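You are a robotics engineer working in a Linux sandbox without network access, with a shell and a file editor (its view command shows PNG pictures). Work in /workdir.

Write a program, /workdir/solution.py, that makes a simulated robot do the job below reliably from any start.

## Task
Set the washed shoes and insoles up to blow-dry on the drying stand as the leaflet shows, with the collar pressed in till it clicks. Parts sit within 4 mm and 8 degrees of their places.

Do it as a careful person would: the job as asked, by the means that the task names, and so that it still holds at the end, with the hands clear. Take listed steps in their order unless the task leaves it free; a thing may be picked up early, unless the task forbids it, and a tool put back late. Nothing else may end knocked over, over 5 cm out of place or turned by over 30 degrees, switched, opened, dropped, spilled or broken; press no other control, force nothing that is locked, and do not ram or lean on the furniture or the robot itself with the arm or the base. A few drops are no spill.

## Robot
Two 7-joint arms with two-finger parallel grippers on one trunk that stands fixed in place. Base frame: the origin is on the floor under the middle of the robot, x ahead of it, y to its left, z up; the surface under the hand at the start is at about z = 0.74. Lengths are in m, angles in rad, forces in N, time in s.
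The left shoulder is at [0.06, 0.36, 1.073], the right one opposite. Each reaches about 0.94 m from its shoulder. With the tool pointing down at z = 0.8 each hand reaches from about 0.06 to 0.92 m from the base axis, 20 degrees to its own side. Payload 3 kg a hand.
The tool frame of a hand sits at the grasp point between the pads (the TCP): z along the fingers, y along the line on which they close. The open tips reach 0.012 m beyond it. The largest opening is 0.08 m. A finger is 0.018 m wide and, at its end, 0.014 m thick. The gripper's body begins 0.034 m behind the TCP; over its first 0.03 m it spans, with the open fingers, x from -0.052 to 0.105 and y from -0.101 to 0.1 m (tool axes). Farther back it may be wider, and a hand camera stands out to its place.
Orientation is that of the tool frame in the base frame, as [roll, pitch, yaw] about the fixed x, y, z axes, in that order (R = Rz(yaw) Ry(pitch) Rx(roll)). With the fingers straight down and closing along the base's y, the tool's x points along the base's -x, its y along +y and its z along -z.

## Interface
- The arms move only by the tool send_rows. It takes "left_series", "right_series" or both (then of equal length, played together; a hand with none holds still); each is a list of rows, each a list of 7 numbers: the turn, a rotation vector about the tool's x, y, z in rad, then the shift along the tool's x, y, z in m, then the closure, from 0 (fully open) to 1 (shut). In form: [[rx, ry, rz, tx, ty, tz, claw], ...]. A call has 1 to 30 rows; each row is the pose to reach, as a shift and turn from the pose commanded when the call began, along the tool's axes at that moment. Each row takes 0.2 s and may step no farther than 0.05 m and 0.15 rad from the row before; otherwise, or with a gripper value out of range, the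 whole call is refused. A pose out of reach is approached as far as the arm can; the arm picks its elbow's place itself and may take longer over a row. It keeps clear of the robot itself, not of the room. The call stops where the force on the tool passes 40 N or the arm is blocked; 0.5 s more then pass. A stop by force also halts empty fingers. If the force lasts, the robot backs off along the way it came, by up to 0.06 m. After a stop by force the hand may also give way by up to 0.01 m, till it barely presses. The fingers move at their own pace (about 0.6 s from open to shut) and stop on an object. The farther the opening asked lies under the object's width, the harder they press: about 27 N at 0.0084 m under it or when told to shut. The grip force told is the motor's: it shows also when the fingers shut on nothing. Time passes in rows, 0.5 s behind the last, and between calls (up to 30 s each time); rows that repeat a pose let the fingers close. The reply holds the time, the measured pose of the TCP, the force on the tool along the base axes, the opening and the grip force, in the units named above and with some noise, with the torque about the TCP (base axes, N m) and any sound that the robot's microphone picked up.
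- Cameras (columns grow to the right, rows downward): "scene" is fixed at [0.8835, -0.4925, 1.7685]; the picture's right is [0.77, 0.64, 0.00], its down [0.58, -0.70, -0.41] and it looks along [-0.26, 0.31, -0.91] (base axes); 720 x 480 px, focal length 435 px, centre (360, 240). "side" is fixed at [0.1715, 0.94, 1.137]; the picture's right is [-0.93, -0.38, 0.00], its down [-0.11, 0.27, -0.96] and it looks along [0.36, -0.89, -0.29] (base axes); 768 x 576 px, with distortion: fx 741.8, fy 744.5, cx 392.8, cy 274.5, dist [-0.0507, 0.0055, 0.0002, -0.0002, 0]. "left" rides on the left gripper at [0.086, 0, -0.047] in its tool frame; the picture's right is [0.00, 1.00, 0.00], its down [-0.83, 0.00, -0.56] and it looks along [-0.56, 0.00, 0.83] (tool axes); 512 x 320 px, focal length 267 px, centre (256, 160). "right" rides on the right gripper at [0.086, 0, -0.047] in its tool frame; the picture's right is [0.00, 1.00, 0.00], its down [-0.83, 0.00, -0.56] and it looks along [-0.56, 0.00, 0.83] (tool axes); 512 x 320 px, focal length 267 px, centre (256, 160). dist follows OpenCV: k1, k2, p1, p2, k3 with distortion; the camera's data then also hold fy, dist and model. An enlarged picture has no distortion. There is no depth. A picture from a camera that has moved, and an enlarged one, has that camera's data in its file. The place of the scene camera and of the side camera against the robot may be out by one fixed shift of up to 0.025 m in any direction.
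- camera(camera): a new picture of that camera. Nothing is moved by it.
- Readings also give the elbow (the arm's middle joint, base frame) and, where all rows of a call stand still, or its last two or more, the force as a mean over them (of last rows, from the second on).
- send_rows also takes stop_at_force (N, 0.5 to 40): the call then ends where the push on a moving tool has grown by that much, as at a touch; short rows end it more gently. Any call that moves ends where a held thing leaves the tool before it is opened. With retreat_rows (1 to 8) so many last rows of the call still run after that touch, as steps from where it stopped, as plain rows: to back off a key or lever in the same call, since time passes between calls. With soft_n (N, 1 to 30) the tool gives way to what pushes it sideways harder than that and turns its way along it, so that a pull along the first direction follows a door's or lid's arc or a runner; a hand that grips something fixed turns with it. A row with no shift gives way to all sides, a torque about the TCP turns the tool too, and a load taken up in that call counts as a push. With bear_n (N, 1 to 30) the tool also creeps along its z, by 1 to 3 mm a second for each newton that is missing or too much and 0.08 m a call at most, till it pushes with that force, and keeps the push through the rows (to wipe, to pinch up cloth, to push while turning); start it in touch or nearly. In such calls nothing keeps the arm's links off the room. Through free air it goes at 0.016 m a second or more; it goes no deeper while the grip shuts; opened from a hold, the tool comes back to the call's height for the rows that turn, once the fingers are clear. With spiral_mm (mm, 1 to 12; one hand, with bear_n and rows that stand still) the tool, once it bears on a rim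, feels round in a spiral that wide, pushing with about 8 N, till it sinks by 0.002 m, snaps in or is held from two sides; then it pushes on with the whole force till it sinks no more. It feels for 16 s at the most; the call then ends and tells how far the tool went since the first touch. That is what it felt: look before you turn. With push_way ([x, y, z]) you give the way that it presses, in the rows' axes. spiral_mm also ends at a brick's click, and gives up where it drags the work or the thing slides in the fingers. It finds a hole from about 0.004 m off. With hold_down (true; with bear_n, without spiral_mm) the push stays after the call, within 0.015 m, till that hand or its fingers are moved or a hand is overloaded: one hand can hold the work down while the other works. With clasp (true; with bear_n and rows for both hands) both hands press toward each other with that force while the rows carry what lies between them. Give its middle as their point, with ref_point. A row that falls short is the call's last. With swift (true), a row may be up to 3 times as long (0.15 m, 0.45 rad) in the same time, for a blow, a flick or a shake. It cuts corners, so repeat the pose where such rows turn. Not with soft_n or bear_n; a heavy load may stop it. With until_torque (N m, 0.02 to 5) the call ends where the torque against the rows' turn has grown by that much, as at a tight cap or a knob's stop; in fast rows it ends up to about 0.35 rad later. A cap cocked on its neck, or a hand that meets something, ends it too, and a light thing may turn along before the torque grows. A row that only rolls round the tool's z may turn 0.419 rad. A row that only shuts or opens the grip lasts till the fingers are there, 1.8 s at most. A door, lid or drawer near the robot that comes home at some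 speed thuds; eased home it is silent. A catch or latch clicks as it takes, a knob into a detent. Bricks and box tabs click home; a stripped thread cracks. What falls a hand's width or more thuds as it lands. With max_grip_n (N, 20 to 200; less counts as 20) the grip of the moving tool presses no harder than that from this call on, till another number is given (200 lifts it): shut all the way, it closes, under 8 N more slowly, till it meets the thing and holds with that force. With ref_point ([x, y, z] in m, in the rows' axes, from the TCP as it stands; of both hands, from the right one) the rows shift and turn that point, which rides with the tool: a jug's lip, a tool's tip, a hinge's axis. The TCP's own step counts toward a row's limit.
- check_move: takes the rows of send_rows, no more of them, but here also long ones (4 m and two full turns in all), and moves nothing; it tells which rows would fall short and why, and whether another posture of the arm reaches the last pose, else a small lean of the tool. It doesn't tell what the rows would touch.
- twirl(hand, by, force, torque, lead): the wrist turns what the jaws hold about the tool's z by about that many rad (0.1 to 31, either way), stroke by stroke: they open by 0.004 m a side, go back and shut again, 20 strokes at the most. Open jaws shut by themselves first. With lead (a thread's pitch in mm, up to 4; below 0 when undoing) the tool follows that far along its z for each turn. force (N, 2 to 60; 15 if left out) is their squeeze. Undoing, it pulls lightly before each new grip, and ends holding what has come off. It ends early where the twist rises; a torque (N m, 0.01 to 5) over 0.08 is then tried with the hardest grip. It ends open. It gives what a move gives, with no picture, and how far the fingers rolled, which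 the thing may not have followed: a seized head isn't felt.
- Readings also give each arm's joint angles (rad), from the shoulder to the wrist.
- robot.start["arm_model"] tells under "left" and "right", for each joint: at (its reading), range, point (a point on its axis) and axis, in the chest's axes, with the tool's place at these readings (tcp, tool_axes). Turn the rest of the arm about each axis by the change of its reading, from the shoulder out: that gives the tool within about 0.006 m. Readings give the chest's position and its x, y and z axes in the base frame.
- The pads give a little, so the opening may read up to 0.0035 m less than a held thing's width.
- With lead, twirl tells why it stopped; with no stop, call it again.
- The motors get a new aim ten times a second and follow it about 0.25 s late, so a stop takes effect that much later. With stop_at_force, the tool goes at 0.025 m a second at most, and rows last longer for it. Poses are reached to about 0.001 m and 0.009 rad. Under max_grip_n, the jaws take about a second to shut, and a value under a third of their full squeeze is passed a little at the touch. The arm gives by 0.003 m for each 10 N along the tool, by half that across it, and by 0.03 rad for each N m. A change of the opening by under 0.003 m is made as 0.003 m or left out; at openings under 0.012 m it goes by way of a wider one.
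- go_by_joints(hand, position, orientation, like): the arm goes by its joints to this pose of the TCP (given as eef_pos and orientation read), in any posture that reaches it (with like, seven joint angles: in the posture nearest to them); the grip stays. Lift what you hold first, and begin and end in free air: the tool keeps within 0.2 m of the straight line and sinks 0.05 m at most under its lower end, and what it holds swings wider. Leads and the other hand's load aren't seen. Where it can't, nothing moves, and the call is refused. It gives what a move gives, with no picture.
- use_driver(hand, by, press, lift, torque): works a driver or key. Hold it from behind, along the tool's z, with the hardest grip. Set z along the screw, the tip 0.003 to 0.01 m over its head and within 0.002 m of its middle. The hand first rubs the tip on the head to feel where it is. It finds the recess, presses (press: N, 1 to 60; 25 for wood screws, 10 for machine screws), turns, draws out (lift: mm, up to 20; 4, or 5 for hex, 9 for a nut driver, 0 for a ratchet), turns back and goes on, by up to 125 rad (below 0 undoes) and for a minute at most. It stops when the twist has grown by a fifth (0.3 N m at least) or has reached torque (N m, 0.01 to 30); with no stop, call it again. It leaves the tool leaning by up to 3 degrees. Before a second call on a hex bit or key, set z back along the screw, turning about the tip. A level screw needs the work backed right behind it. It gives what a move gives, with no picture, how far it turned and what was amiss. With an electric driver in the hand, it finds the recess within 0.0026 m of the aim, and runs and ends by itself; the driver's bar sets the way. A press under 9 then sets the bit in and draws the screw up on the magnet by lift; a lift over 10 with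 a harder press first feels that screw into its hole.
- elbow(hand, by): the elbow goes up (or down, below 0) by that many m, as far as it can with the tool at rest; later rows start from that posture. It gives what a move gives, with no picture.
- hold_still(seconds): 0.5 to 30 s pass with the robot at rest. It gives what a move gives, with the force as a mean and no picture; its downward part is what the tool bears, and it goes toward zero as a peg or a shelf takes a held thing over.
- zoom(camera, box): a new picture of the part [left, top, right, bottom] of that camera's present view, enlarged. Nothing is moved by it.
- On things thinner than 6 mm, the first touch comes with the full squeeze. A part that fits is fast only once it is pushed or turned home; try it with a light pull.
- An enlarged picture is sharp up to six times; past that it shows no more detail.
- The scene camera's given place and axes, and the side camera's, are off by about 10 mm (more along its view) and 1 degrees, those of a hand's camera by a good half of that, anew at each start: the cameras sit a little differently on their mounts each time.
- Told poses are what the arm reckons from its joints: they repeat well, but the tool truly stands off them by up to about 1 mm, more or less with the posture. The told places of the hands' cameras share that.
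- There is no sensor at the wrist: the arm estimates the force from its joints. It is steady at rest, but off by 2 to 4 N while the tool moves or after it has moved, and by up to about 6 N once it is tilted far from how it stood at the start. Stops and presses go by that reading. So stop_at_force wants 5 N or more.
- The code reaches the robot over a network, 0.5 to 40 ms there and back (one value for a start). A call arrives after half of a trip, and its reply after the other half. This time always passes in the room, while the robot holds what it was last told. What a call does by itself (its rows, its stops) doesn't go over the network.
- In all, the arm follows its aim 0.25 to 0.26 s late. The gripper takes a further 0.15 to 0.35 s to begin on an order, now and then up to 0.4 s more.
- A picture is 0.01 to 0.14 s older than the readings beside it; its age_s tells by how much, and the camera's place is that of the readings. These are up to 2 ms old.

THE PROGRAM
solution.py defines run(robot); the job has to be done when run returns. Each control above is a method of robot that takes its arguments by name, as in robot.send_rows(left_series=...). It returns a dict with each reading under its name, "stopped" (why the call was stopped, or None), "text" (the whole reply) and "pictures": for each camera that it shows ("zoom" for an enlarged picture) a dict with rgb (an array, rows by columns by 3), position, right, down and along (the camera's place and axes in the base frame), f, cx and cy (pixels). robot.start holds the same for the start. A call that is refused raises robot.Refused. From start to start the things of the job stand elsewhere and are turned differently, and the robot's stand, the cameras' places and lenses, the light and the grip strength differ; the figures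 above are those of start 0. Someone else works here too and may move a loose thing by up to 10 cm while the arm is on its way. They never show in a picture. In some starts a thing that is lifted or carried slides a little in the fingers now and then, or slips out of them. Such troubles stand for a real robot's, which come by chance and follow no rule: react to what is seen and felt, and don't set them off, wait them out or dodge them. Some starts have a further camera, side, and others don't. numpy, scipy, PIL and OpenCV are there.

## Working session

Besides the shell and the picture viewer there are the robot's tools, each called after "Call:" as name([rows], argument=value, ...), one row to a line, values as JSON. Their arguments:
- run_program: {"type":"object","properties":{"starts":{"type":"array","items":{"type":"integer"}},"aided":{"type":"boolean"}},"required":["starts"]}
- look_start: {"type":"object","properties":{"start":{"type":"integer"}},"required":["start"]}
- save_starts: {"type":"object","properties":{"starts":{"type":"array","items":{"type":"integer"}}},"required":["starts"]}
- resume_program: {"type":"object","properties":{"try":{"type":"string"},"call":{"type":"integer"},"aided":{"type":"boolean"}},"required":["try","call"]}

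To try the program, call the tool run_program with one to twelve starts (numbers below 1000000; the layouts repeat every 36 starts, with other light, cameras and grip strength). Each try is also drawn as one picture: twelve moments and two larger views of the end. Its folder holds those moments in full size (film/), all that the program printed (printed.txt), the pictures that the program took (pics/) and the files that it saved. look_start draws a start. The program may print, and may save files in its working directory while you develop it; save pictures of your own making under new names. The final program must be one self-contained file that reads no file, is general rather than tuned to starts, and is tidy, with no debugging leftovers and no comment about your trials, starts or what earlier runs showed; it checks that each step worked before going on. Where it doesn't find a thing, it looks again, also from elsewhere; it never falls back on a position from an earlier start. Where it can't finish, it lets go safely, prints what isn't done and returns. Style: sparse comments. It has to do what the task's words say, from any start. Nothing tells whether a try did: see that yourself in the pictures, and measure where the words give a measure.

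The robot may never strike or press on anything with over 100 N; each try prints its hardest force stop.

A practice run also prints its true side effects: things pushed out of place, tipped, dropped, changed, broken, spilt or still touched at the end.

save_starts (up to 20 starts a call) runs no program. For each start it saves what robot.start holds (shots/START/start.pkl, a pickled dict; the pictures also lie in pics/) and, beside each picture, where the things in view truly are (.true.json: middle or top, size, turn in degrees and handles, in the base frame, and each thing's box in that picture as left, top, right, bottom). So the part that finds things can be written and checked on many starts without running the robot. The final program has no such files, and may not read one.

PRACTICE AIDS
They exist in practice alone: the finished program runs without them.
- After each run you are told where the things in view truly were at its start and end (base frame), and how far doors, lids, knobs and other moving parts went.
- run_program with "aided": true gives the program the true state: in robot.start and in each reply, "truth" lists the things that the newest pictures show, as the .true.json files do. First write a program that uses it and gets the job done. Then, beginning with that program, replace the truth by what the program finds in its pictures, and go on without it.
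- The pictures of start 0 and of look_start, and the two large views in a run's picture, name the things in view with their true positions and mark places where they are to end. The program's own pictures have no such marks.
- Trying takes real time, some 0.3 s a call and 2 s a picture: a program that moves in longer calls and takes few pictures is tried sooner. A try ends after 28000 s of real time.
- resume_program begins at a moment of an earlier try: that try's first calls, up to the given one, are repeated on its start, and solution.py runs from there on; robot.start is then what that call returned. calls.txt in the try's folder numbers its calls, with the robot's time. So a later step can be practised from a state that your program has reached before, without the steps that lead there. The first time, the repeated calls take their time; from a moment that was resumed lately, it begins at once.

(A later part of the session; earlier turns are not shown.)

```bash
cd /workdir && cat src/a_geometry.py src/b_arm.py
```

```text
"""Sets the washed shoes and insoles up to blow-dry on the drying stand.

Lengths are in mm and heights count from the table top. Poses are 4 x 4 matrices.
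"""
import contextlib
import functools
import itertools

import cv2
import numpy as np
from scipy.interpolate import CubicSpline
from scipy.spatial import ConvexHull, cKDTree
from scipy.spatial.distance import cdist
from scipy.spatial.transform import Rotation

TABLE = np.array([0, 0, 740.0])
UP = np.array([0, 0, 1.0])
DOWN = np.diag([-1.0, 1, -1, 1])


class Mishap(Exception):
    """A step did not go as planned; it may name a thing whose place is in doubt."""

    def __init__(self, text, thing=None):
        super().__init__(text)
        self.thing = thing


class Slip(Mishap):
    """A thing has left the fingers."""


class Stuck(Exception):
    """The job cannot go on."""


# ---------------------------------------------------------------- poses

def pose(rotation, position):
    T = np.eye(4)
    T[:3, :3], T[:3, 3] = rotation, position
    return T


def shift(x=0, y=0, z=0):
    return pose(np.eye(3), (x, y, z))


def turn(x=0, y=0, z=0):
    return pose(Rotation.from_euler('xyz', (x, y, z), degrees=True).as_matrix(), 0)


def twist(six):
    return pose(Rotation.from_rotvec(six[3:]).as_matrix(), six[:3])


def untwist(T):
    return np.r_[T[:3, 3], Rotation.from_matrix(T[:3, :3]).as_rotvec()]


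inv = np.linalg.inv


def apply(T, points):
    return np.asarray(points) @ T[:3, :3].T + T[:3, 3]


def length(v):
    return np.sqrt(dot(v, v))


def dot(a, b):
    return np.einsum('...i,...i', a, b)


def unit(v):
    return v / (length(v)[..., None] + 1e-12)


def wrap(angle):
    return (angle + np.pi) % (2 * np.pi) - np.pi


def heading_of(T):
    return np.degrees(np.arctan2(T[1, 0], T[0, 0]))


def apart(A, B):
    """Distance (mm) and angle (degrees) between two poses."""
    six = untwist(inv(A) @ B)
    return length(six[:3]), np.degrees(length(six[3:]))


def between(A, B, mm, degrees):
    """Poses from A (left out) straight to B, in steps no larger than those given."""
    six = untwist(inv(A) @ B)
    steps = max(1, int(np.ceil(max(np.divide(apart(A, B), (mm, degrees))))))
    return [A @ twist(six * (k + 1) / steps) for k in range(steps)]


# ---------------------------------------------------------------- shapes

class Mesh:
    """Quads lofted through rings of points; each quad has a colour letter."""

    def __init__(self, *lofts, crease=0.5):
        vertices, quads, colours, edges = [], [], [], []
        for rings, letters in lofts:
            rings = np.asarray(rings, float)
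            m, n = rings.shape[:2]
            v = sum(map(len, vertices)) + np.arange(m * n).reshape(m, n)
            w = np.roll(v, -1, 1)
            q = sum(map(len, quads)) + np.arange((m - 1) * n).reshape(m - 1, n)
            beside = np.vstack([q[0], q, q[-1]])
            vertices.append(rings.reshape(-1, 3))
            quads.append(np.stack([v[:-1], w[:-1], w[1:], v[1:]], -1).reshape(-1, 4))
            colours.append(np.broadcast_to(np.array(list(letters))[:, None], q.shape).ravel())
            edges.append(np.stack([v, w, beside[:-1], beside[1:]], -1).reshape(-1, 4))
            edges.append(np.stack([v[:-1], v[1:], np.roll(q, 1, 1), q], -1).reshape(-1, 4))
        self.vertices, quads, edges = np.vstack(vertices), np.vstack(quads), np.vstack(edges)
        self.colours = np.concatenate(colours)
        corners = self.vertices[quads]
        across = np.cross(corners[:, 2] - corners[:, 0], corners[:, 3] - corners[:, 1])
        self.middles, self.normals = corners.mean(1), unit(across)
        self.edges = edges[length(self.vertices[edges[:, 0]] - self.vertices[edges[:, 1]]) > 1e-3]
        a, b = self.edges[:, 2:].T
        self.sharp = (a == b) | (self.colours[a] != self.colours[b])
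        self.sharp |= dot(self.normals[a], self.normals[b]) < crease
        triangles = np.vstack([corners[:, :3], corners[:, [0, 2, 3]]])
        areas = length(np.cross(triangles[:, 1] - triangles[:, 0], triangles[:, 2] - triangles[:, 0])) / 2
        self.triangles = triangles[areas > 1e-4]
        self.area = areas.sum()
        low, high = self.vertices.min(0), self.vertices.max(0)
        self.centre, self.radius = (low + high) / 2, length(high - low) / 2
        hull = ConvexHull(self.vertices)
        self.hull, self.sides = self.vertices[hull.vertices], hull.equations[:, :3]
        a, b, c = self.vertices[hull.simplices.T]
        self.side_shares = length(np.cross(b - a, c - a)) / length(np.cross(b - a, c - a)).sum()

        random = np.random.default_rng(0)
        pick = random.choice(len(areas), int(self.area / 5), p=areas / self.area)
        self.spots = np.einsum('ni,nij->nj', random.dirichlet([1, 1, 1], len(pick)), triangles[pick])
        self.spot_quads = pick % len(quads)
        ends = self.vertices[self.edges[self.sharp, :2]]
        rims = [np.linspace(a, b, int(length(b - a) / 3) + 2) for a, b in ends]
        points = np.vstack([*rims, self.spots])
        self.cloud = points[np.unique(points // 3.5, axis=0, return_index=True)[1]]

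    def lowest(self, poses):
        return (poses[..., 2, :3] @ self.hull.T).min(-1) + poses[..., 2, 3]

    def marks(self, cue):
        """Spots on the outside, with their normals and colour letters; the cue colour gets more than its share."""
        pick = np.arange(480)
        pick[::7] = np.resize(np.flatnonzero(self.colours[self.spot_quads] == cue)[::-1], len(pick[::7]))
        spots, quads = self.spots[pick], self.spot_quads[pick]
        bare = [not self.hides(spot + 200 * normal, [spot - 1.1 * normal])[0]
                for spot, normal in zip(spots, self.normals[quads])]
        return spots[bare].astype(np.float32), self.normals[quads[bare]].astype(np.float32), self.colours[quads[bare]]

    def hides(self, eye, points):
        """Which of the points lie behind this mesh as seen from the eye."""
        P = self.triangles - eye
        A = np.cross(P[:, [1, 2, 0]], P[:, [2, 0, 1]])
        volume = dot(A[:, 0], P[:, 0])
        facing = volume < -1e-5
        A = (A[facing] / volume[facing, None, None]).astype(np.float32)
        rays = (points - eye).astype(np.float32)
        a, b, c = (A[:, k] @ rays.T for k in range(3))
        return ((np.minimum(np.minimum(a, b), c) > 0) & (a + b + c > 1 + 1.2 / length(rays))).any(0)


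def lathe(profile, letters, x=0, y=0, sides=24):
    a = np.arange(sides) * 2 * np.pi / sides
    ring = np.c_[np.cos(a), np.sin(a), 0 * a] * 2 / (1 + np.cos(np.pi / sides))
    return [r * ring + (x, y, z) for r, z in profile], letters


def prism(outline, heights, letters):
    outline = np.asarray(outline, float)
    middle = 0 * outline + outline.mean(0)
    rings = [(middle, heights[0]), *[(outline, z) for z in heights], (middle, heights[-1])]
    return [np.c_[ring, np.full(len(ring), z)] for ring, z in rings], letters


def block(x, y, half_x, half_y, heights, letters):
    return prism(np.array([[-1, -1], [1, -1], [1, 1], [-1, 1]]) * (half_x, half_y) + (x, y), heights, letters)


def moved(loft, T):
    return apply(T, loft[0]), loft[1]


def mirrored(half, count=32):
    """A smooth closed curve through the points of its half at y >= 0."""
    half = np.array(half, float)
    ring = np.vstack([half, half[-2::-1] * (1, -1, 1)])
    return CubicSpline(np.linspace(0, 1, len(ring)), ring, bc_type='periodic')(np.arange(count) / count)


def slot(y, floor, clips, posts, letter):
    walls = [block(x, y + side * 5, 12, 1.65, (floor, floor + 20.2), letter) for x in clips for side in (-1, 1)]
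    return walls + [block(x, y, 1.6, 6, (floor, floor + 30), letter) for x in posts]


def stand_mesh():
    a = np.arange(9) * np.pi / 8
    widths = (0, 19.1, 28, 28.8, 30.7, 36.3, 32.2, 18.6, 0)
    sole = mirrored(np.c_[0 * a, widths, 0 * a], 48)
    sole[:, 0] = 93.75 * np.cos(np.arange(48) * np.pi / 24)
    corners = np.array([(168, -70, 0), (168, 70, 0), (48, 70, 0), (48, -70, 0), (168, -70, 0)])
    box = np.roll(np.vstack([np.linspace(a, b, 6, endpoint=False) for a, b in zip(corners, corners[1:])]), -3, 0)
    well = lathe([(23, 42), (23, 18.1), (0, 18.1)], '', 132)[0]
    parts = [block(0, 0, 170, 115, (0, 12), 'w'), ([box + z * UP for z in (12, 18, 42)] + well, 'kttkk'),
             block(-164, 0, 1.5, 80.5, (12, 33), 'w')]
    parts += [block(-55.4, y, 84.9, 1.7, (12, 17), 'w') for y in (-88, 0, 88)]
    for side in (-1, 1):
        parts.append(lathe([(10.25, 42.05), (0, 42.05)], 'k', 68, side * 44))
        parts.append(([k * sole + (-62.25, side * 44.3, 12.3) for k in (1, 0)], 'f'))
        parts += slot(side * 102.4, 12, (-15.3, -110.6), (30.9, -151.8), 'w')
    return Mesh(*parts)


def shoe_mesh():
    rings = [mirrored(np.transpose(ring)) for ring in (
        ((89.9, 83, 64.1, 34.9, 5.1, -34.9, -63.3, -82.1, -89.1),
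         (0, 18.1, 27.8, 28.1, 28.6, 31, 27.1, 14.2, 0), (0, 0, 0, 0, 0, 0, 0.5, 4, 6.5)),
        ((93.6, 85.7, 65.2, 35.1, 4.6, -35.8, -64, -83.9, -92.7),
         (0, 20.4, 29.6, 30, 29.9, 34, 28.7, 13.7, 0), (7.9, 7.6, 6.6, 8.4, 8.5, 9.6, 11.1, 16, 19.2)),
        ((87.9, 81.1, 63.9, 35.5, 2.2, -34, -64.6, -84.1, -90.2),
         (0, 16.4, 24.4, 25, 25.9, 31.4, 27.5, 15.2, 0), (22.6, 22.8, 23.4, 22, 19.7, 17.7, 18, 21.6, 24.3)),
        ((88.5, 82.2, 64.3, 38.7, 11.5, -30.1, -58.7, -80, -83.4),
         (0, 16.8, 23.9, 25.1, 25.8, 28.8, 27.2, 13.2, 0), (38.6, 35.5, 36.1, 35, 37.1, 30.9, 26.2, 30.1, 26.7)),
        ((82.2, 76.1, 62.9, 39.4, 16.3, -4.8, -32, -45.8, -49.8),
         (0, 12.7, 19.9, 22.1, 23.3, 21.5, 17.7, 9.8, 0), (61.7, 63.3, 54.3, 49.9, 60.1, 51.9, 38.3, 36, 35)),
        ((79.9, 73.6, 62.3, 33.8, 16.8, -3.3, -29.9, -38.1, -41.9),
         (0, 11.5, 18.9, 18.7, 22.5, 19.6, 14.7, 8.4, 0), (66.3, 66, 58.2, 56.3, 67.1, 59, 45.4, 41.6, 41.8)))]
    mesh = Mesh(([np.zeros((32, 3)), *rings, np.tile((10, 0, 48), (32, 1))], 'wwwgggg'), crease=-2)
    ring, x = np.arange(len(mesh.colours)) // 32, mesh.middles[:, 0]
    mesh.colours[(ring >= 3) & (x > 62)] = 'y'
    mesh.colours[(ring >= 3) & (x < -68) | (ring >= 5)] = 'k'
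    return mesh


def insole_mesh():
    outline = [(-79.9, 9.2), (-69.1, 1.3), (-55, 0), (30, 0), (44.8, 3.6), (59.4, 10.9), (70.9, 22), (78.5, 33.7),
               (82.7, 43), (78.2, 54.1), (68.1, 60.5), (56, 62.5), (39.9, 60.7), (22, 55.9), (-1.7, 44.1),
               (-28, 41.1), (-52, 41.2), (-68, 38), (-80.5, 28.3), (-83, 18)]
    return Mesh(moved(prism(outline, (-1.95, 1.95), 'n'), turn(x=90)))


def joiner_mesh():
    return Mesh(lathe([(0, 0), (9, 0), (10, 1), (10, 24), (14.5, 24), (14.5, 38), (10, 38), (10, 61), (9.2, 62),
                       (7.7, 62), (0, 62)], 'wwwwwwwwwk'))


def spout_mesh():
    arc = np.linspace(0, np.pi / 2, 6)
    way = [(37.5, 26, 0, 11), *[(28.1 + 9.4 * np.cos(a), 36.6 + 9.4 * np.sin(a), a, 11) for a in arc],
           *[(-31.2 - 9.4 * np.sin(a), 36.6 + 9.4 * np.cos(a), a + np.pi / 2, 11) for a in arc],
           (-40.6, 19, np.pi, 11), (-40.6, 0, np.pi, 8.4), (-40.6, 0, np.pi, 0)]
    tube = [apply(shift(x, 0, z) @ turn(y=-np.degrees(a)), lathe([(r, 0)], '', sides=20)[0][0]) for x, z, a, r in way]
    return Mesh(lathe([(0, 0), (14, 0), (14, 26), (0, 26)], 'w', 37.5), (tube, 'b'))


def cartridge_mesh():
    holes = [lathe([(2.35, 6.05), (0, 6.05)], 'k', 16.6 * np.cos(a), 16.6 * np.sin(a), 8)
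             for a in np.arange(12) * np.pi / 6]
    return Mesh(lathe([(0, 0), (22.1, 0), (22.1, 6), (0, 6)], 'l'), block(0, 0, 9.8, 2.9, (6, 22.5), 'l'), *holes)


def collar_mesh():
    return Mesh(lathe([(16, 0), (22.4, 0), (22.4, 8), (28, 8), (28, 40), (20.3, 40), (20.3, 12), (16, 12), (16, 0)],
                      'o'))


def dryer_mesh():
    barrel = lathe([(0, 0), (20, 0), (20, 30), (20.6, 30.5), (25.6, 62), (27.8, 90), (28.2, 111.8), (26, 126),
                    (19.4, 135.5), (10, 138.1), (0, 139.3)], 'mmmwwwpppp')
    handle = lathe([(13.45, 20), (13.45, 63.5), (17.25, 63.5), (17.25, 101), (13.45, 101), (13.45, 112.7),
                    (0, 112.7)], 'pcccpp', sides=16)
    return Mesh(barrel, moved(handle, shift(z=92.35) @ turn(y=86.25)), block(43, 0, 7, 4, (108, 112), 'w'))


def rack_mesh():
    return Mesh(block(0, 0, 100, 32, (0, 10), 'd'),
                *[part for y in (-20, 20) for part in slot(y, 10, (-50.2, 45.2), (-91.4, 91.4), 'd')])


def holder_mesh():
    return Mesh(block(0, 0, 45, 45, (0, 36), 'd'), lathe([(20.6, 36.05), (0, 36.05)], 'h'))


def leaflet_mesh():
    return Mesh(moved(block(0, 150, 210, 150, (-1, 0), 'c'), shift(0, -95.5, 2) @ turn(x=61.3)),
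                moved(block(0, 134, 210, 134, (0, 1), 'c'), shift(0, 96.5, 0) @ turn(x=100.3)))


# ---------------------------------------------------------------- arms

SHOULDER = {'left': np.array([60, 360, 333.0]), 'right': np.array([60, -360, 333.0])}
CAMERA = pose(np.transpose([[0, 1, 0], [-0.8271, 0, -0.5621], [-0.5621, 0, 0.8271]]), (86, 0, -47))
WIDE = 80


def posture(side, T):
    """Joint angles with the elbow up for tool poses T, with the wrist, the elbow and the wrist's distance."""
    x, z = T[..., :3, 0], T[..., :3, 2]
    wrist = hub = T[..., :3, 3] - 207 * z
    for _ in range(6):
        line = wrist - SHOULDER[side]
        way, span = unit(line), np.clip(length(line), 200, 719.3)
        left = unit(np.cross(UP, way))
        above = np.cross(way, left)
        dip = np.arccos((span ** 2 + 392.8 ** 2 - 326.6 ** 2) / (2 * span * 392.8)) + 0.2116
        forearm = way * np.cos(dip)[..., None] - above * np.sin(dip)[..., None]
        bend = np.cross(forearm, z)
        bent_back = (dot(bend, left) < 0) & (dot(forearm, z) > 0.88)
        hinge = bend * np.where(bent_back, -1, 1)[..., None] + 0.15 * left
        hinge = unit(hinge - z * dot(hinge, z)[..., None])
        out = np.cross(z, hinge)
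        wrist = hub - 88 * out
    rise = np.arccos((span ** 2 + 326.6 ** 2 - 392.8 ** 2) / (2 * span * 326.6))
    elbow = SHOULDER[side] + 326.6 * (way * np.cos(rise)[..., None] + above * np.sin(rise)[..., None])
    sign = 1 if side == 'right' else -1
    joints = np.stack([sign * np.arctan2(way[..., 1], way[..., 0]), np.arccos(way[..., 2]) - rise - 0.2554, 0 * dip,
                       dip + rise + 0.2554, sign * np.arctan2(dot(hinge, np.cross(forearm, left)), dot(hinge, left)),
                       np.arctan2(dot(forearm, out), dot(forearm, z)),
                       wrap(sign * np.arctan2(dot(x, hinge), -dot(x, out)) + 0.785) - 0.785], -1)
    return joints, wrist, elbow, length(wrist - SHOULDER[side])


def excess(value, easy, scale):
    return (np.maximum(value - easy, 0) / scale) ** 2


def strain(side, T):
    """How awkward the tool poses are for the arm: 0 is easy, inf is out of reach."""
    joints, wrist, _, span = posture(side, T)
    across, roll, bend, spin = joints[..., 0], abs(joints[..., 4]), joints[..., 5], abs(joints[..., 6] + 0.785)
    cost = (excess(span, 690, 14) + excess(spin, 2.1, 0.3) + excess(280, wrist[..., 0], 25) + excess(across, 0.95, 0.1)
            + 0.1 * spin + 0.5 * roll ** 2)
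    fine = (span < 715) & (span > 270) & (wrist[..., 0] > 200) & (across < 1.25)
    return np.where(fine & (spin < 2.7) & (roll < 2.1) & (bend > -0.35) & (bend < 2.8), cost, np.inf)


def sweep(side, A, B):
    """Poses on the straight line from A to B that turn the hand the way its joints would."""
    ends = np.array([A, B])
    joints = posture(side, ends)[0]
    joints[:, ::2] *= 1 if side == 'right' else -1

    def blend(pair, steps):
        return np.linspace(pair[0], pair[1], steps + 1)

    def turns(steps):
        q = blend(joints, steps)
        R = Rotation.from_euler('ZY', np.c_[q[:, 0], q[:, 1] + q[:, 3]]) * Rotation.from_euler('ZYZ', q[:, 4:])
        errors = (R[[0, -1]].inv() * Rotation.from_matrix(ends[:, :3, :3])).as_rotvec()
        return R * Rotation.from_rotvec(blend(errors, steps))

    R = turns(20)
    steps = int(max(apart(A, B)[0] / 35, 20 * (R[:-1].inv() * R[1:]).magnitude().max() / 0.125)) + 1
    return list(map(pose, turns(steps).as_matrix(), blend(ends[:, :3, 3], steps)))[1:]


def hand_boxes(opening):
    """The hand as boxes (low and high corner) in the tool frame; the fingers come first."""
    g = opening / 2
    finger = [((-9, g, -7), (9, g + 13.5, 12)), ((-10, g + 2, -17), (10, g + 19, -7)),
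              ((-10.5, g + 3, -34), (10.5, g + 26, -17))]
    other = [((a[0], -b[1], a[2]), (b[0], -a[1], b[2])) for a, b in finger]
    return np.array([*finger, *other, ((-20, -101, -55), (20, 101, -34)), ((-32, -103, -100), (32, 103, -55)),
                     ((-53, -19, -82), (-20, 19, -43)), ((20, -24, -100), (112, 24, -35)),
                     ((-55, -55, -290), (55, 55, -100))], float)


def hand_corners(opening):
    boxes = hand_boxes(opening)
    return np.vstack([boxes[:, pick, (0, 1, 2)] for pick in itertools.product((0, 1), repeat=3)])


@functools.cache
def hand_mesh(opening):
    """The hand without its wrist, in the tool frame."""
    return Mesh(*[block(*(low + high)[:2] / 2, *(high - low)[:2] / 2, (low[2], high[2]), 'w')
                  for low, high in hand_boxes(opening)[:-1]])


def hand_gap(points, opening):
    """The least distance, up to 30 mm, from the hand to points given in the tool frame."""
    points = points[(points[:, 2] < 42) & (points[:, 2] > -320) & (abs(points[:, 1]) < 133)
                    & (abs(points[:, 0] - 28) < 114)]
    gap = 30.0
    for low, high in hand_boxes(opening):
        outside = np.maximum(low - points, points - high)
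        outside = outside[outside.max(1) < gap]
        if len(outside):
            gap = min(gap, (length(np.maximum(outside, 0)) + np.minimum(outside.max(1), 0)).min())
    return gap


class Arm:
    """grip is the tool's pose in the frame of the held thing; seen is the same as the hand's camera makes it out."""

    def __init__(self, robot, side):
        self.robot, self.side, self.partner = robot, side, None
        self.mount, self.white, self.opening = np.eye(4), None, WIDE
        self.held = self.grasp = self.grip = self.seen = None
        self.read(robot.start)

    def read(self, reply, lost=False):
        side = self.side
        self.T = pose(Rotation.from_euler('xyz', reply[side + '_orientation']).as_matrix(),
                      1000 * np.array(reply[side + '_eef_pos']) - TABLE)
        self.gap = 1000 * reply[side + '_finger_gap']
        self.force = np.array(reply[side + '_contact_force'])
        self.joints = np.array(reply[side + '_joint angles'])
        if self.held:
            self.held.T = self.T @ inv(self.grip)
            if lost or not self.grips(self.grasp):
                thing, self.held = self.held, None
                raise Slip(f'the {thing.kind.name} slipped out of the fingers', thing)

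    def play(self, poses, **options):
        """Runs through up to 30 poses and returns the reply."""
        steps = [untwist(inv(self.T) @ T) for T in poses[:30]]
        rows = [[*map(float, six[3:]), *map(float, six[:3] / 1000), 1 - self.opening / WIDE] for six in steps]
        reply = self.robot.send_rows(**{self.side + '_series': rows}, **options)
        self.read(reply, 'left the tool' in (reply['stopped'] or ''))
        self.partner.read(reply)
        return reply

    def follow(self, poses):
        """Runs through the poses and raises Mishap if that is cut short."""
        for start in range(0, len(poses), 26):
            part = poses[start:start + 26]
            stopped = self.play(between(self.T, part[0], 45, 8) + part[1:])['stopped']
            if stopped or np.greater(apart(self.T, part[-1]), (15, 10)).any():
                raise Mishap(f'the {self.side} arm did not get there: {stopped or "out of reach"}')

    def line(self, T, step=20):
        self.follow(between(self.T, T, step, 6))

    def settle(self, T):
        for _ in range(3):
            distance, angle = apart(self.T, T)
            if distance < 0.3 and angle < 0.2:
                break
            self.follow(between(self.T, T, 10, 3) + [T])

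    def feel(self, T, force):
        """Moves slowly towards T and tells whether it met something on the way."""
        return bool(self.play(between(self.T, T, 4, 3), stop_at_force=force)['stopped'])

    def open(self, opening):
        self.opening = float(np.clip(opening, 0, WIDE))
        self.play([self.T] * 3)

    @property
    def load(self):
        """Points on the held thing, in the tool frame."""
        return apply(inv(self.grip), self.held.mesh.cloud[::3]) if self.held else None

    def grips(self, grasp):
        return self.gap > max(1.2, 0.7 * grasp.width - 2)

    def unwind(self):
        """Brings the elbow, which drifts as the hand moves, back up."""
        with contextlib.suppress(self.robot.Refused):
            self.read(self.robot.go_by_joints(
                hand=self.side, position=((self.T[:3, 3] + TABLE) / 1000).tolist(),
                orientation=Rotation.from_matrix(self.T[:3, :3]).as_euler('xyz').tolist(),
                like=posture(self.side, self.T)[0].tolist()))

    def picture(self, thing=None, margin=15):
        """A picture of the hand's camera, enlarged to the thing if one is given."""
        if thing is not None:
            points = apply(inv(self.T @ self.mount @ CAMERA) @ thing.T, thing.mesh.vertices)
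            depth = np.maximum(points[:, 2:], 20)
            pixels = np.clip(points[:, :2] / depth * 266.7, (-256, -160), (256, 160))
            low, high = pixels.min(0), pixels.max(0)
            half = max(((high - low) / 2 + margin * 266.7 / depth.mean()) / (1.6, 1)) * np.array([1.6, 1])
            if half[1] < 130:
                half = np.maximum(half, (64, 40))
                middle = np.clip((low + high) / 2 + (256, 160), half, (512, 320) - half)
                reply = self.robot.zoom(camera=self.side, box=np.r_[middle - half, middle + half].tolist())
                return View(self, reply['pictures']['zoom'])
        return View(self, self.robot.camera(camera=self.side)['pictures'][self.side])
```

```bash
cd /workdir && cat src/c_vision.py src/d_things.py
```

```text
# ---------------------------------------------------------------- seeing

FINGER = Mesh(([[(x * wide, y, z) for x, y in ((-1, near), (1, near), (1, far), (-1, far))]
                for z, wide, near, far in ((-34, 11, 1, 28), (-22, 11, 1, 26), (-7, 10, -0.6, 16), (13, 10, -0.6, 15),
                                           (13, 0, 7, 7))], 'k'))
SLIDING = np.array([30, 30, 0, 0, 0, 0.5])
LOOSE = np.array([10, 10, 10, 0.2, 0.2, 0.2])


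def sample(image, pixels):
    return cv2.remap(image, (pixels - 0.5).astype(np.float32), None, cv2.INTER_LINEAR, borderMode=cv2.BORDER_REPLICATE)


class View:
    def __init__(self, arm, picture):
        self.arm, self.rgb = arm, picture['rgb']
        self.tool, self.colours = arm.T, None
        self.f, self.centre = picture['f'], np.array([picture['cx'], picture['cy']])
        self.size = np.array(self.rgb.shape[1::-1])
        self.smooth = cv2.GaussianBlur(np.sqrt(self.rgb.astype(np.float32) + 6), (0, 0), 0.8)
        self.hands = [(FINGER, arm.T @ turn(z=z) @ shift(y=arm.gap / 2)) for z in (0, 180)]
        self.hands.append((hand_mesh(round(arm.partner.gap)), arm.partner.T))

    @property
    def T(self):
        return self.tool @ self.arm.mount @ CAMERA

    def project(self, points):
        """Pixels of the points, and whether each is in the picture."""
        local = apply(inv(self.T), points)
        pixels = local[..., :2] / np.maximum(local[..., 2:], 1) * self.f + self.centre
        return pixels, (local[..., 2] > 20) & (pixels > 2).all(-1) & (pixels < self.size - 2).all(-1)

    def sees(self, points, things):
        """Which points are in the picture and hidden neither by the things nor by the hands."""
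        seen = self.project(points)[1]
        eye = self.T[:3, 3]
        for mesh, T in self.hands + [(thing.mesh, thing.T) for thing in things]:
            near = seen & (length(np.cross(unit(points - eye), apply(T, mesh.centre) - eye)) < mesh.radius)
            if near.any():
                back = inv(T)
                seen[near] = ~mesh.hides(apply(back, eye), apply(back, points[near]))
        return seen

    def outline(self, thing, others):
        """Visible points on the thing's edges, and the directions across these edges in the picture."""
        mesh = thing.mesh
        facing = dot(apply(inv(thing.T), self.T[:3, 3]) - mesh.middles, mesh.normals) > 0
        a, b = facing[mesh.edges[:, 2:].T]
        ends = apply(thing.T, mesh.vertices)[mesh.edges[(a != b) | (a & mesh.sharp), :2]]
        ends = ends[(apply(inv(self.T), ends)[..., 2] > 10).all(1)]
        if not len(ends):
            return np.zeros((0, 3)), np.zeros((0, 2))
        along = np.diff(self.project(ends)[0], axis=1)[:, 0]
        sizes = length(along) + 1e-6
        total = np.cumsum(sizes)
        marks = np.arange(0, total[-1], max(3, total[-1] / 1200))
        k = np.searchsorted(total, marks)
        points = ends[k, 1] + (ends[k, 0] - ends[k, 1]) * ((total[k] - marks) / sizes[k])[:, None]
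        seen = self.sees(points, [thing, *others])
        return points[seen], unit(along[k[seen], ::-1] * (1, -1))

    def edge_offsets(self, pixels, across, reach):
        """How far the nearest edge lies across each pixel, and how distinct it is (0 to 1)."""
        steps = np.arange(-np.ceil(reach) - 2, np.ceil(reach) + 2.1, 0.5)
        profile = sample(self.smooth, pixels[:, None] + across[:, None] * steps[:, None])
        slope = length(profile[:, 2:] - profile[:, :-2])
        before, here, after, steps = slope[:, :-2], slope[:, 1:-1], slope[:, 2:], steps[2:-2]
        merit = np.sqrt(here) * (here >= after) * (here > before) * np.exp(-0.5 * (steps / (0.6 * reach)) ** 2)
        best = np.arange(len(pixels)), merit.argmax(1)
        before, here, after = before[best], here[best], after[best]
        offsets = steps[best[1]] + 0.5 * np.clip(0.5 * (before - after) / (before - 2 * here + after - 1e-6), -1, 1)
        return offsets, np.minimum(here / 0.8, 1) * (merit[best] > 0) * (here > 0.2)

    def edge_terms(self, thing, others, reach, frame):
        """Least-squares terms that pull the model onto the edges within reach (mm), and the counts of hits and tries.

        The unknowns are the thing's twist in the frame and the turn of the camera about the fingers.
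        """
        points, across = self.outline(thing, others)
        if len(points) < 8:
            return np.zeros((9, 10)), np.zeros(2)
        local = apply(inv(self.T), points)
        scale = self.f / np.median(local[:, 2])
        width = max(reach * scale, 2)
        offsets, weights = self.edge_offsets(self.project(points)[0], across, width)
        hits = ((abs(offsets) < max(1.2, 0.8 * scale)) * np.minimum(2 * weights, 1)).sum()
        gain = np.c_[across, -dot(across, local[:, :2]) / local[:, 2]] * self.f / local[:, 2:]
        gain = gain @ self.T[:3, :3].T
        rows = np.hstack([gain @ frame[:3, :3], np.cross(points - frame[:3, 3], gain) @ frame[:3, :3],
                          np.cross(gain, points - self.tool[:3, 3]) @ self.tool[:3, :3]])
        weights = weights / (1 + (offsets / (0.4 * width)) ** 2) / (0.25 + (0.3 * scale) ** 2)
        weights *= min(0.3, 60 / len(points))
        return rows.T * weights @ np.c_[rows, offsets], np.array([hits, len(points)])


def fit(thing, views, others, reaches, spread, frame=None):
    """Moves the thing's model onto the edges in the views and returns the share of its outline that is found.

    spread tells how far it may shift and turn along the axes of frame; reaches are the search widths in mm.
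    """
    lying = frame is None and thing.mesh.lowest(thing.T) < 3
    frame = thing.level if frame is None else frame
    stiffness, total = (np.array(spread) + 1e-6) ** -2.0, np.zeros(6)
    for reach in reaches:
        terms, (hits, tries) = map(sum, zip(*[view.edge_terms(thing, others, reach, frame) for view in views]))
        if lying:
            foot = min(apply(thing.T, thing.mesh.hull), key=lambda point: point[2])
            row = np.r_[UP, np.cross(foot - frame[:3, 3], UP) @ frame[:3, :3], 0, 0, 0, -foot[2]]
            terms += 25 * np.outer(row[:9], row)
        step = np.linalg.solve(terms[:6, :6] + np.diag(stiffness), terms[:6, 9] - stiffness * total)
        total += step
        thing.T = frame @ twist(step) @ inv(frame) @ thing.T
    return hits / max(tries, 20)


def locate_fingers(arm, views):
    """Shifts the camera on its mount until the dark pads of the open hand lie where the views show them."""
    view = next(view for view in views if view.arm is arm)
    light = np.mean([view.smooth.sum(2) for view in views if view.arm is arm], 0)
    rim = np.vstack([np.linspace((9, 49.4, 7.6), (9.1, 49.4, -3.4), 8), np.linspace((9, 43, 9.4), (9, 48, 9.4), 8)])
    outward = np.repeat([(0, 1, 0), (0, 0, 1.4)], 8, 0)
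    rim, outward = (np.vstack([half, half * (1, -1, 1)]) for half in (rim, outward))
    for step, count in ((1.4, 15), (0.4, 6), (0.1, 6)):
        shifts = np.array(list(itertools.product(np.arange(-count, count + 1) * step, repeat=3)))
        contrast = 0
        for side in (1, -1):
            points = apply(view.tool, rim + side * max(step, 0.35) * outward - shifts[:, None])
            pixels = view.project(points)[0]
            contrast += side * sample(light, pixels).sum(1)
        arm.mount = shift(*shifts[contrast.argmax()]) @ arm.mount


def calibrate(arms, things, views, reaches):
    """Corrects the turn of the hands' cameras about the fingers together with the poses of the things."""
    stiffness = (np.concatenate([t.spread for t in things] + [[0.015] * 3] * len(arms)) + 1e-6) ** -2.0
    total = np.zeros(len(stiffness))
    for reach in reaches:
        normal, pull = np.diag(stiffness), -stiffness * total
        for (k, thing), view in itertools.product(enumerate(things), views):
            terms = view.edge_terms(thing, [t for t in things if t is not thing], reach, thing.level)[0]
            unknowns = np.r_[6 * k + np.arange(6), 6 * len(things) + 3 * arms.index(view.arm) + np.arange(3)]
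            normal[np.ix_(unknowns, unknowns)] += terms[:, :9] * thing.kind.trust
            pull[unknowns] += terms[:, 9] * thing.kind.trust
        steps = np.linalg.solve(normal, pull)
        total += steps
        for thing, step in zip(things, steps[:6 * len(things)].reshape(-1, 6)):
            thing.T = thing.level @ twist(step) @ inv(thing.level) @ thing.T
        for arm, step in zip(arms, steps[6 * len(things):].reshape(-1, 3)):
            arm.mount = twist(np.r_[0, 0, 0, step]) @ arm.mount


# ---------------------------------------------------------------- the things and how to hold them

class Grasp:
    """A spare grasp serves to pick up what has fallen over, but not to seat it."""

    def __init__(self, T, width, play, cost, spare=False):
        self.T, self.width, self.cost, self.spare = T, width, cost, spare
        self.opening = min(width + 2 * play, WIDE)


def grasps(point, width, play, pitches=(0,), rolls=(0,), yaws=(0,), frame=np.eye(4), cost=0, per=(15, 15)):
    """Grasps from above in the frame, closing along its y, with the camera on either side."""
    return [Grasp(shift(*point) @ frame @ turn(z=yaw) @ turn(x=roll) @ turn(y=pitch) @ DOWN @ turn(z=flip), width, play,
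                  cost + (pitch / per[0]) ** 2 + (roll / per[1]) ** 2)
            for yaw, roll, pitch, flip in itertools.product(yaws, rolls, pitches, (0, 180))]


def around(point, width, frame=np.eye(4), backs=(0,), pitches=range(0, 360, 15), yaws=(0,), cost=3):
    """Spare grasps from all round the closing line, with the pads drawn back by these amounts."""
    return [Grasp(g.T @ shift(z=-back), width, 9, cost + back / 3, True)
            for g in grasps(point, width, 9, pitches, yaws=yaws, frame=frame) for back in backs]


class Kind:
    """cue is the colour that gives a thing away, and needs the least score of a sighting."""

    def __init__(self, name, count, mesh, cue, needs, candidates=(), spins=1, rests=(np.eye(4),), trust=1):
        self.name, self.count, self.mesh, self.cue, self.rests, self.trust = name, count, mesh, cue, rests, trust
        self.needs, self.marks, self.alike = needs, mesh.marks(cue), [np.eye(4)]
        self.round, self.candidates = spins > 4, candidates
        self.twins = np.array([turn(z=360 * k / spins) for k in range(spins)])

    @functools.cache
    def holds(self, spare=False):
        """The grasps that leave room for the thing itself, with or without the spare ones."""
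        return [g for g in self.candidates if g.spare <= spare and all(
            hand_gap(apply(inv(g.T @ shift(z=-back)), self.mesh.cloud), g.opening) > 1.2 for back in (0, 8, 20))]

    def misfit(self, A, B):
        """Distance of the middles (mm) and angle (degrees) between two poses.

        Turns that don't show are left out, and an insole's lean in its slot counts for little.
        """
        angle = min(apart(A, B @ twin)[1] for twin in self.twins)
        if self.round:
            angle = np.degrees(np.arccos(min(dot(A[:3, 2], B[:3, 2]), 1)))
        offset = apply(inv(B) @ A, self.mesh.centre) - self.mesh.centre
        return length(offset * (1, 0.4 if self is INSOLE else 1, 1)), angle

    def differ(self, A, B):
        distance, angle = self.misfit(A, B)
        return distance > 6 or angle > 12


class Thing:
    def __init__(self, kind, T):
        self.kind, self.mesh, self.T = kind, kind.mesh, T

    @property
    def middle(self):
        return apply(self.T, self.mesh.centre)

    @property
    def level(self):
        """The upright frame at the thing's origin that heads the way its x does."""
        return shift(*self.T[:3, 3]) @ turn(z=heading_of(self.T))

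    @property
    def on_edge(self):
        return self.kind is INSOLE and self.T[2, 2] > 0.95

    @property
    def spread(self):
        """How it may be off where it rests."""
        if self.on_edge:
            return np.array([30, 30, 0, 0.15, 0, 0.5])
        if self.kind is DRYER or max(dot(self.T[2, :3], rest[2, :3]) for rest in self.kind.rests) < 0.9999:
            return LOOSE
        return SLIDING * (1, 1, 1, 1, 1, not self.kind.round)


def span(limit, step):
    return np.arange(-limit, limit + 1, step)


STAND = Kind('stand', 1, stand_mesh(), 't', 0.9)
LEAFLET = Kind('leaflet', 1, leaflet_mesh(), 'c', 0.65, trust=0.02)
RACK = Kind('insole rack', 1, rack_mesh(), 'd', 0.65, spins=2)
HOLDER = Kind('dryer holder', 1, holder_mesh(), 'd', 0.8, spins=4)
SHOE = Kind('shoe', 2, shoe_mesh(), 'g', 0.8,
            grasps((14, 0, 40), 51.5, 10, span(30, 15), span(10, 10), per=(15, 6))
            + around((-35, 0, 16), 66) + around((-50, 0, 18), 36, turn(x=90)), trust=0.2)
INSOLE = Kind('insole', 2, insole_mesh(), 'n', 0.7,
              [g for x, z in ((30, 48), (10, 39), (-15, 34), (-35, 33))
               for g in grasps((x, 0, z), 4, 8, span(30, 15), cost=(x / 20) ** 2)]
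              + [g for x in (-45, -30) for back, tilts in ((6, (0,)), (11.3, (0,)), (13.2, (-12, 12)), (15.3, (-24, 24)))
                 for g in around((x, 0, 20.6), 41.2, turn(x=90), (back,), np.add.outer((0, 180), tilts).ravel())]
              + around((-15, 0, 20), 4, backs=(12,), pitches=range(45, 316, 15)) + around((62, 0, 42), 4),
              rests=(shift(z=1.95) @ turn(x=90), shift(z=1.95) @ turn(x=-90)))
JOINER = Kind('joiner', 2, joiner_mesh(), 'k', 0.95,
              grasps((0, 0, 53), 20, 9, span(45, 15), per=(10, 10))
              + [g for z, width in ((53, 20), (31, 29), (9, 20))
                 for g in around((0, 0, z), width, backs=(0, 6), pitches=range(30, 181, 15))], spins=24)
SPOUT = Kind('spout', 2, spout_mesh(), 'b', 0.85,
             grasps((17, 0, 47), 22, 9, span(45, 15), span(40, 10), per=(10, 10))
             + around((37.5, 0, 20), 28, backs=(6,), pitches=span(45, 15), yaws=(-30, 0, 30))
             + around((37.5, 0, 12), 28, turn(z=90), (0, 6)) + around((-40.6, 0, 18), 22, turn(z=90), (0, 6))
             + around((-20, 0, 46), 22, turn(x=90), (0, 6)) + around((-20, 0, 46), 22))
CARTRIDGE = Kind('cartridge', 1, cartridge_mesh(), 'l', 0.95,
                 grasps((0, 0, 22), 5.8, 8, span(20, 10), per=(10, 10))
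                 + around((0, 0, 22), 5.8, pitches=span(45, 15)) + around((0, 0, 22), 19.6, pitches=span(45, 15), yaws=(90,))
                 + [g for back, pitches in ((10.3, (0,)), (12.8, (-15, 15)), (15.3, (-30, 30)))
                    for g in around((0, 0, 3), 44.2, backs=(back,), pitches=pitches, yaws=range(0, 180, 20))]
                 + around((0, 0, 3), 44.2, backs=(0, 8), pitches=range(60, 301, 20), yaws=range(0, 180, 20)), spins=2)
COLLAR = Kind('collar', 1, collar_mesh(), 'o', 0.95,
              grasps((0, 0, 30), 56, 9, span(45, 15), per=(10, 10))
              + around((0, 0, 24), 56, backs=(0, 8), pitches=range(45, 181, 15)), spins=24)
DRYER = Kind('dryer', 1, dryer_mesh(), 'p', 0.9,
             grasps((0, 0, 112), 56.4, 10, span(45, 15), span(30, 15), yaws=(-20, 0, 20))
             + [g for side in (-1, 1) for rise in (0, -15, -30, -45) for yaw in span(20, 10)
                for g in grasps((0, 0, 65), 51.5, 9, (side * (90 - rise),), frame=turn(z=90 + yaw), per=(90, 90),
                                cost=(yaw / 12) ** 2 + (rise / 20) ** 2)]
             + [g for z, width in ((65, 51.5), (112, 56.4)) for side in (-90, 90) for g in around(
                 (0, 0, z), width, turn(z=90), (7,), side + span(45, 15), span(27, 9))]
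             + [g for roll in (-110, -90, -70, 70, 90, 110)
                for g in around((75, 0, 97), 34.5, turn(x=roll, y=-3.75), (0, 6), span(45, 15), cost=12)]
             + around((0, 0, 15), 40, backs=(0, 6), pitches=range(60, 181, 20), yaws=range(0, 360, 30)),
             rests=(shift(z=19.5) @ turn(84.9, 6.1), shift(z=19.5) @ turn(-84.9, 6.1)))
CARTRIDGE.alike = [turn(z=yaw) for yaw in range(0, 180, 30)]
LEAFLET.alike = [shift(x, y) for x in span(20, 20) for y in span(16, 16)]
RACK.alike = [shift(y=y) @ turn(z=yaw) for y in (-4, 0, 4) for yaw in (-3, 0, 3)]
KINDS = (LEAFLET, STAND, HOLDER, RACK, SHOE, INSOLE, SPOUT, CARTRIDGE, COLLAR, DRYER, JOINER)


class Seat:
    """A place for a kind of thing on a base.

    depth is how far the thing sinks in, push how hard it is pressed home and sag how it settles when let go.
    """

    def __init__(self, kind, x, y, z, depth=0, push=0, leeway=(3.4, 7), sag=np.eye(4)):
        self.kind, self.local, self.depth, self.push, self.sag = kind, shift(x, y, z), depth, push, sag
        self.leeway = np.array(leeway)


DROOP = shift(37.5, 0, -8.6) @ turn(y=-4) @ shift(-37.5, 0, 8.6)
LIST = shift(20) @ turn(y=1.8) @ shift(-20)
STEPS = [[Seat(SHOE, -60, y, 12, leeway=(2.3, 2.5)) for y in (-44, 44)],
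         [Seat(INSOLE, -60.3, y, 12, 20, leeway=(2.2, 10)) for y in (-102.4, 102.4)],
         [Seat(JOINER, 68, y, 18, 24, 10) for y in (-44, 44)],
         [Seat(SPOUT, 30.5, y, 56, 24, 10, (2.2, 2.8), DROOP) for y in (-44, 44)],
         [Seat(CARTRIDGE, 132, 0, 18, 24, 6, (3, 5))],
         [Seat(COLLAR, 132, 0, 34, 8, 25)],
         [Seat(DRYER, 132, 0, 46, 28, 8, (2, 4), LIST)]]
SEATS = [seat for seats in STEPS for seat in seats]
IN_HOLDER = Seat(DRYER, 0, 0, 7, 29, sag=LIST)
IN_COLLAR = Seat(DRYER, 132, 0, 46, 28, sag=LIST)
IN_RACK = [Seat(INSOLE, -3, y, 10, 20) for y in (-20, 20)]
SPINS = np.array([turn(z=yaw) for yaw in range(0, 360, 15)])
```

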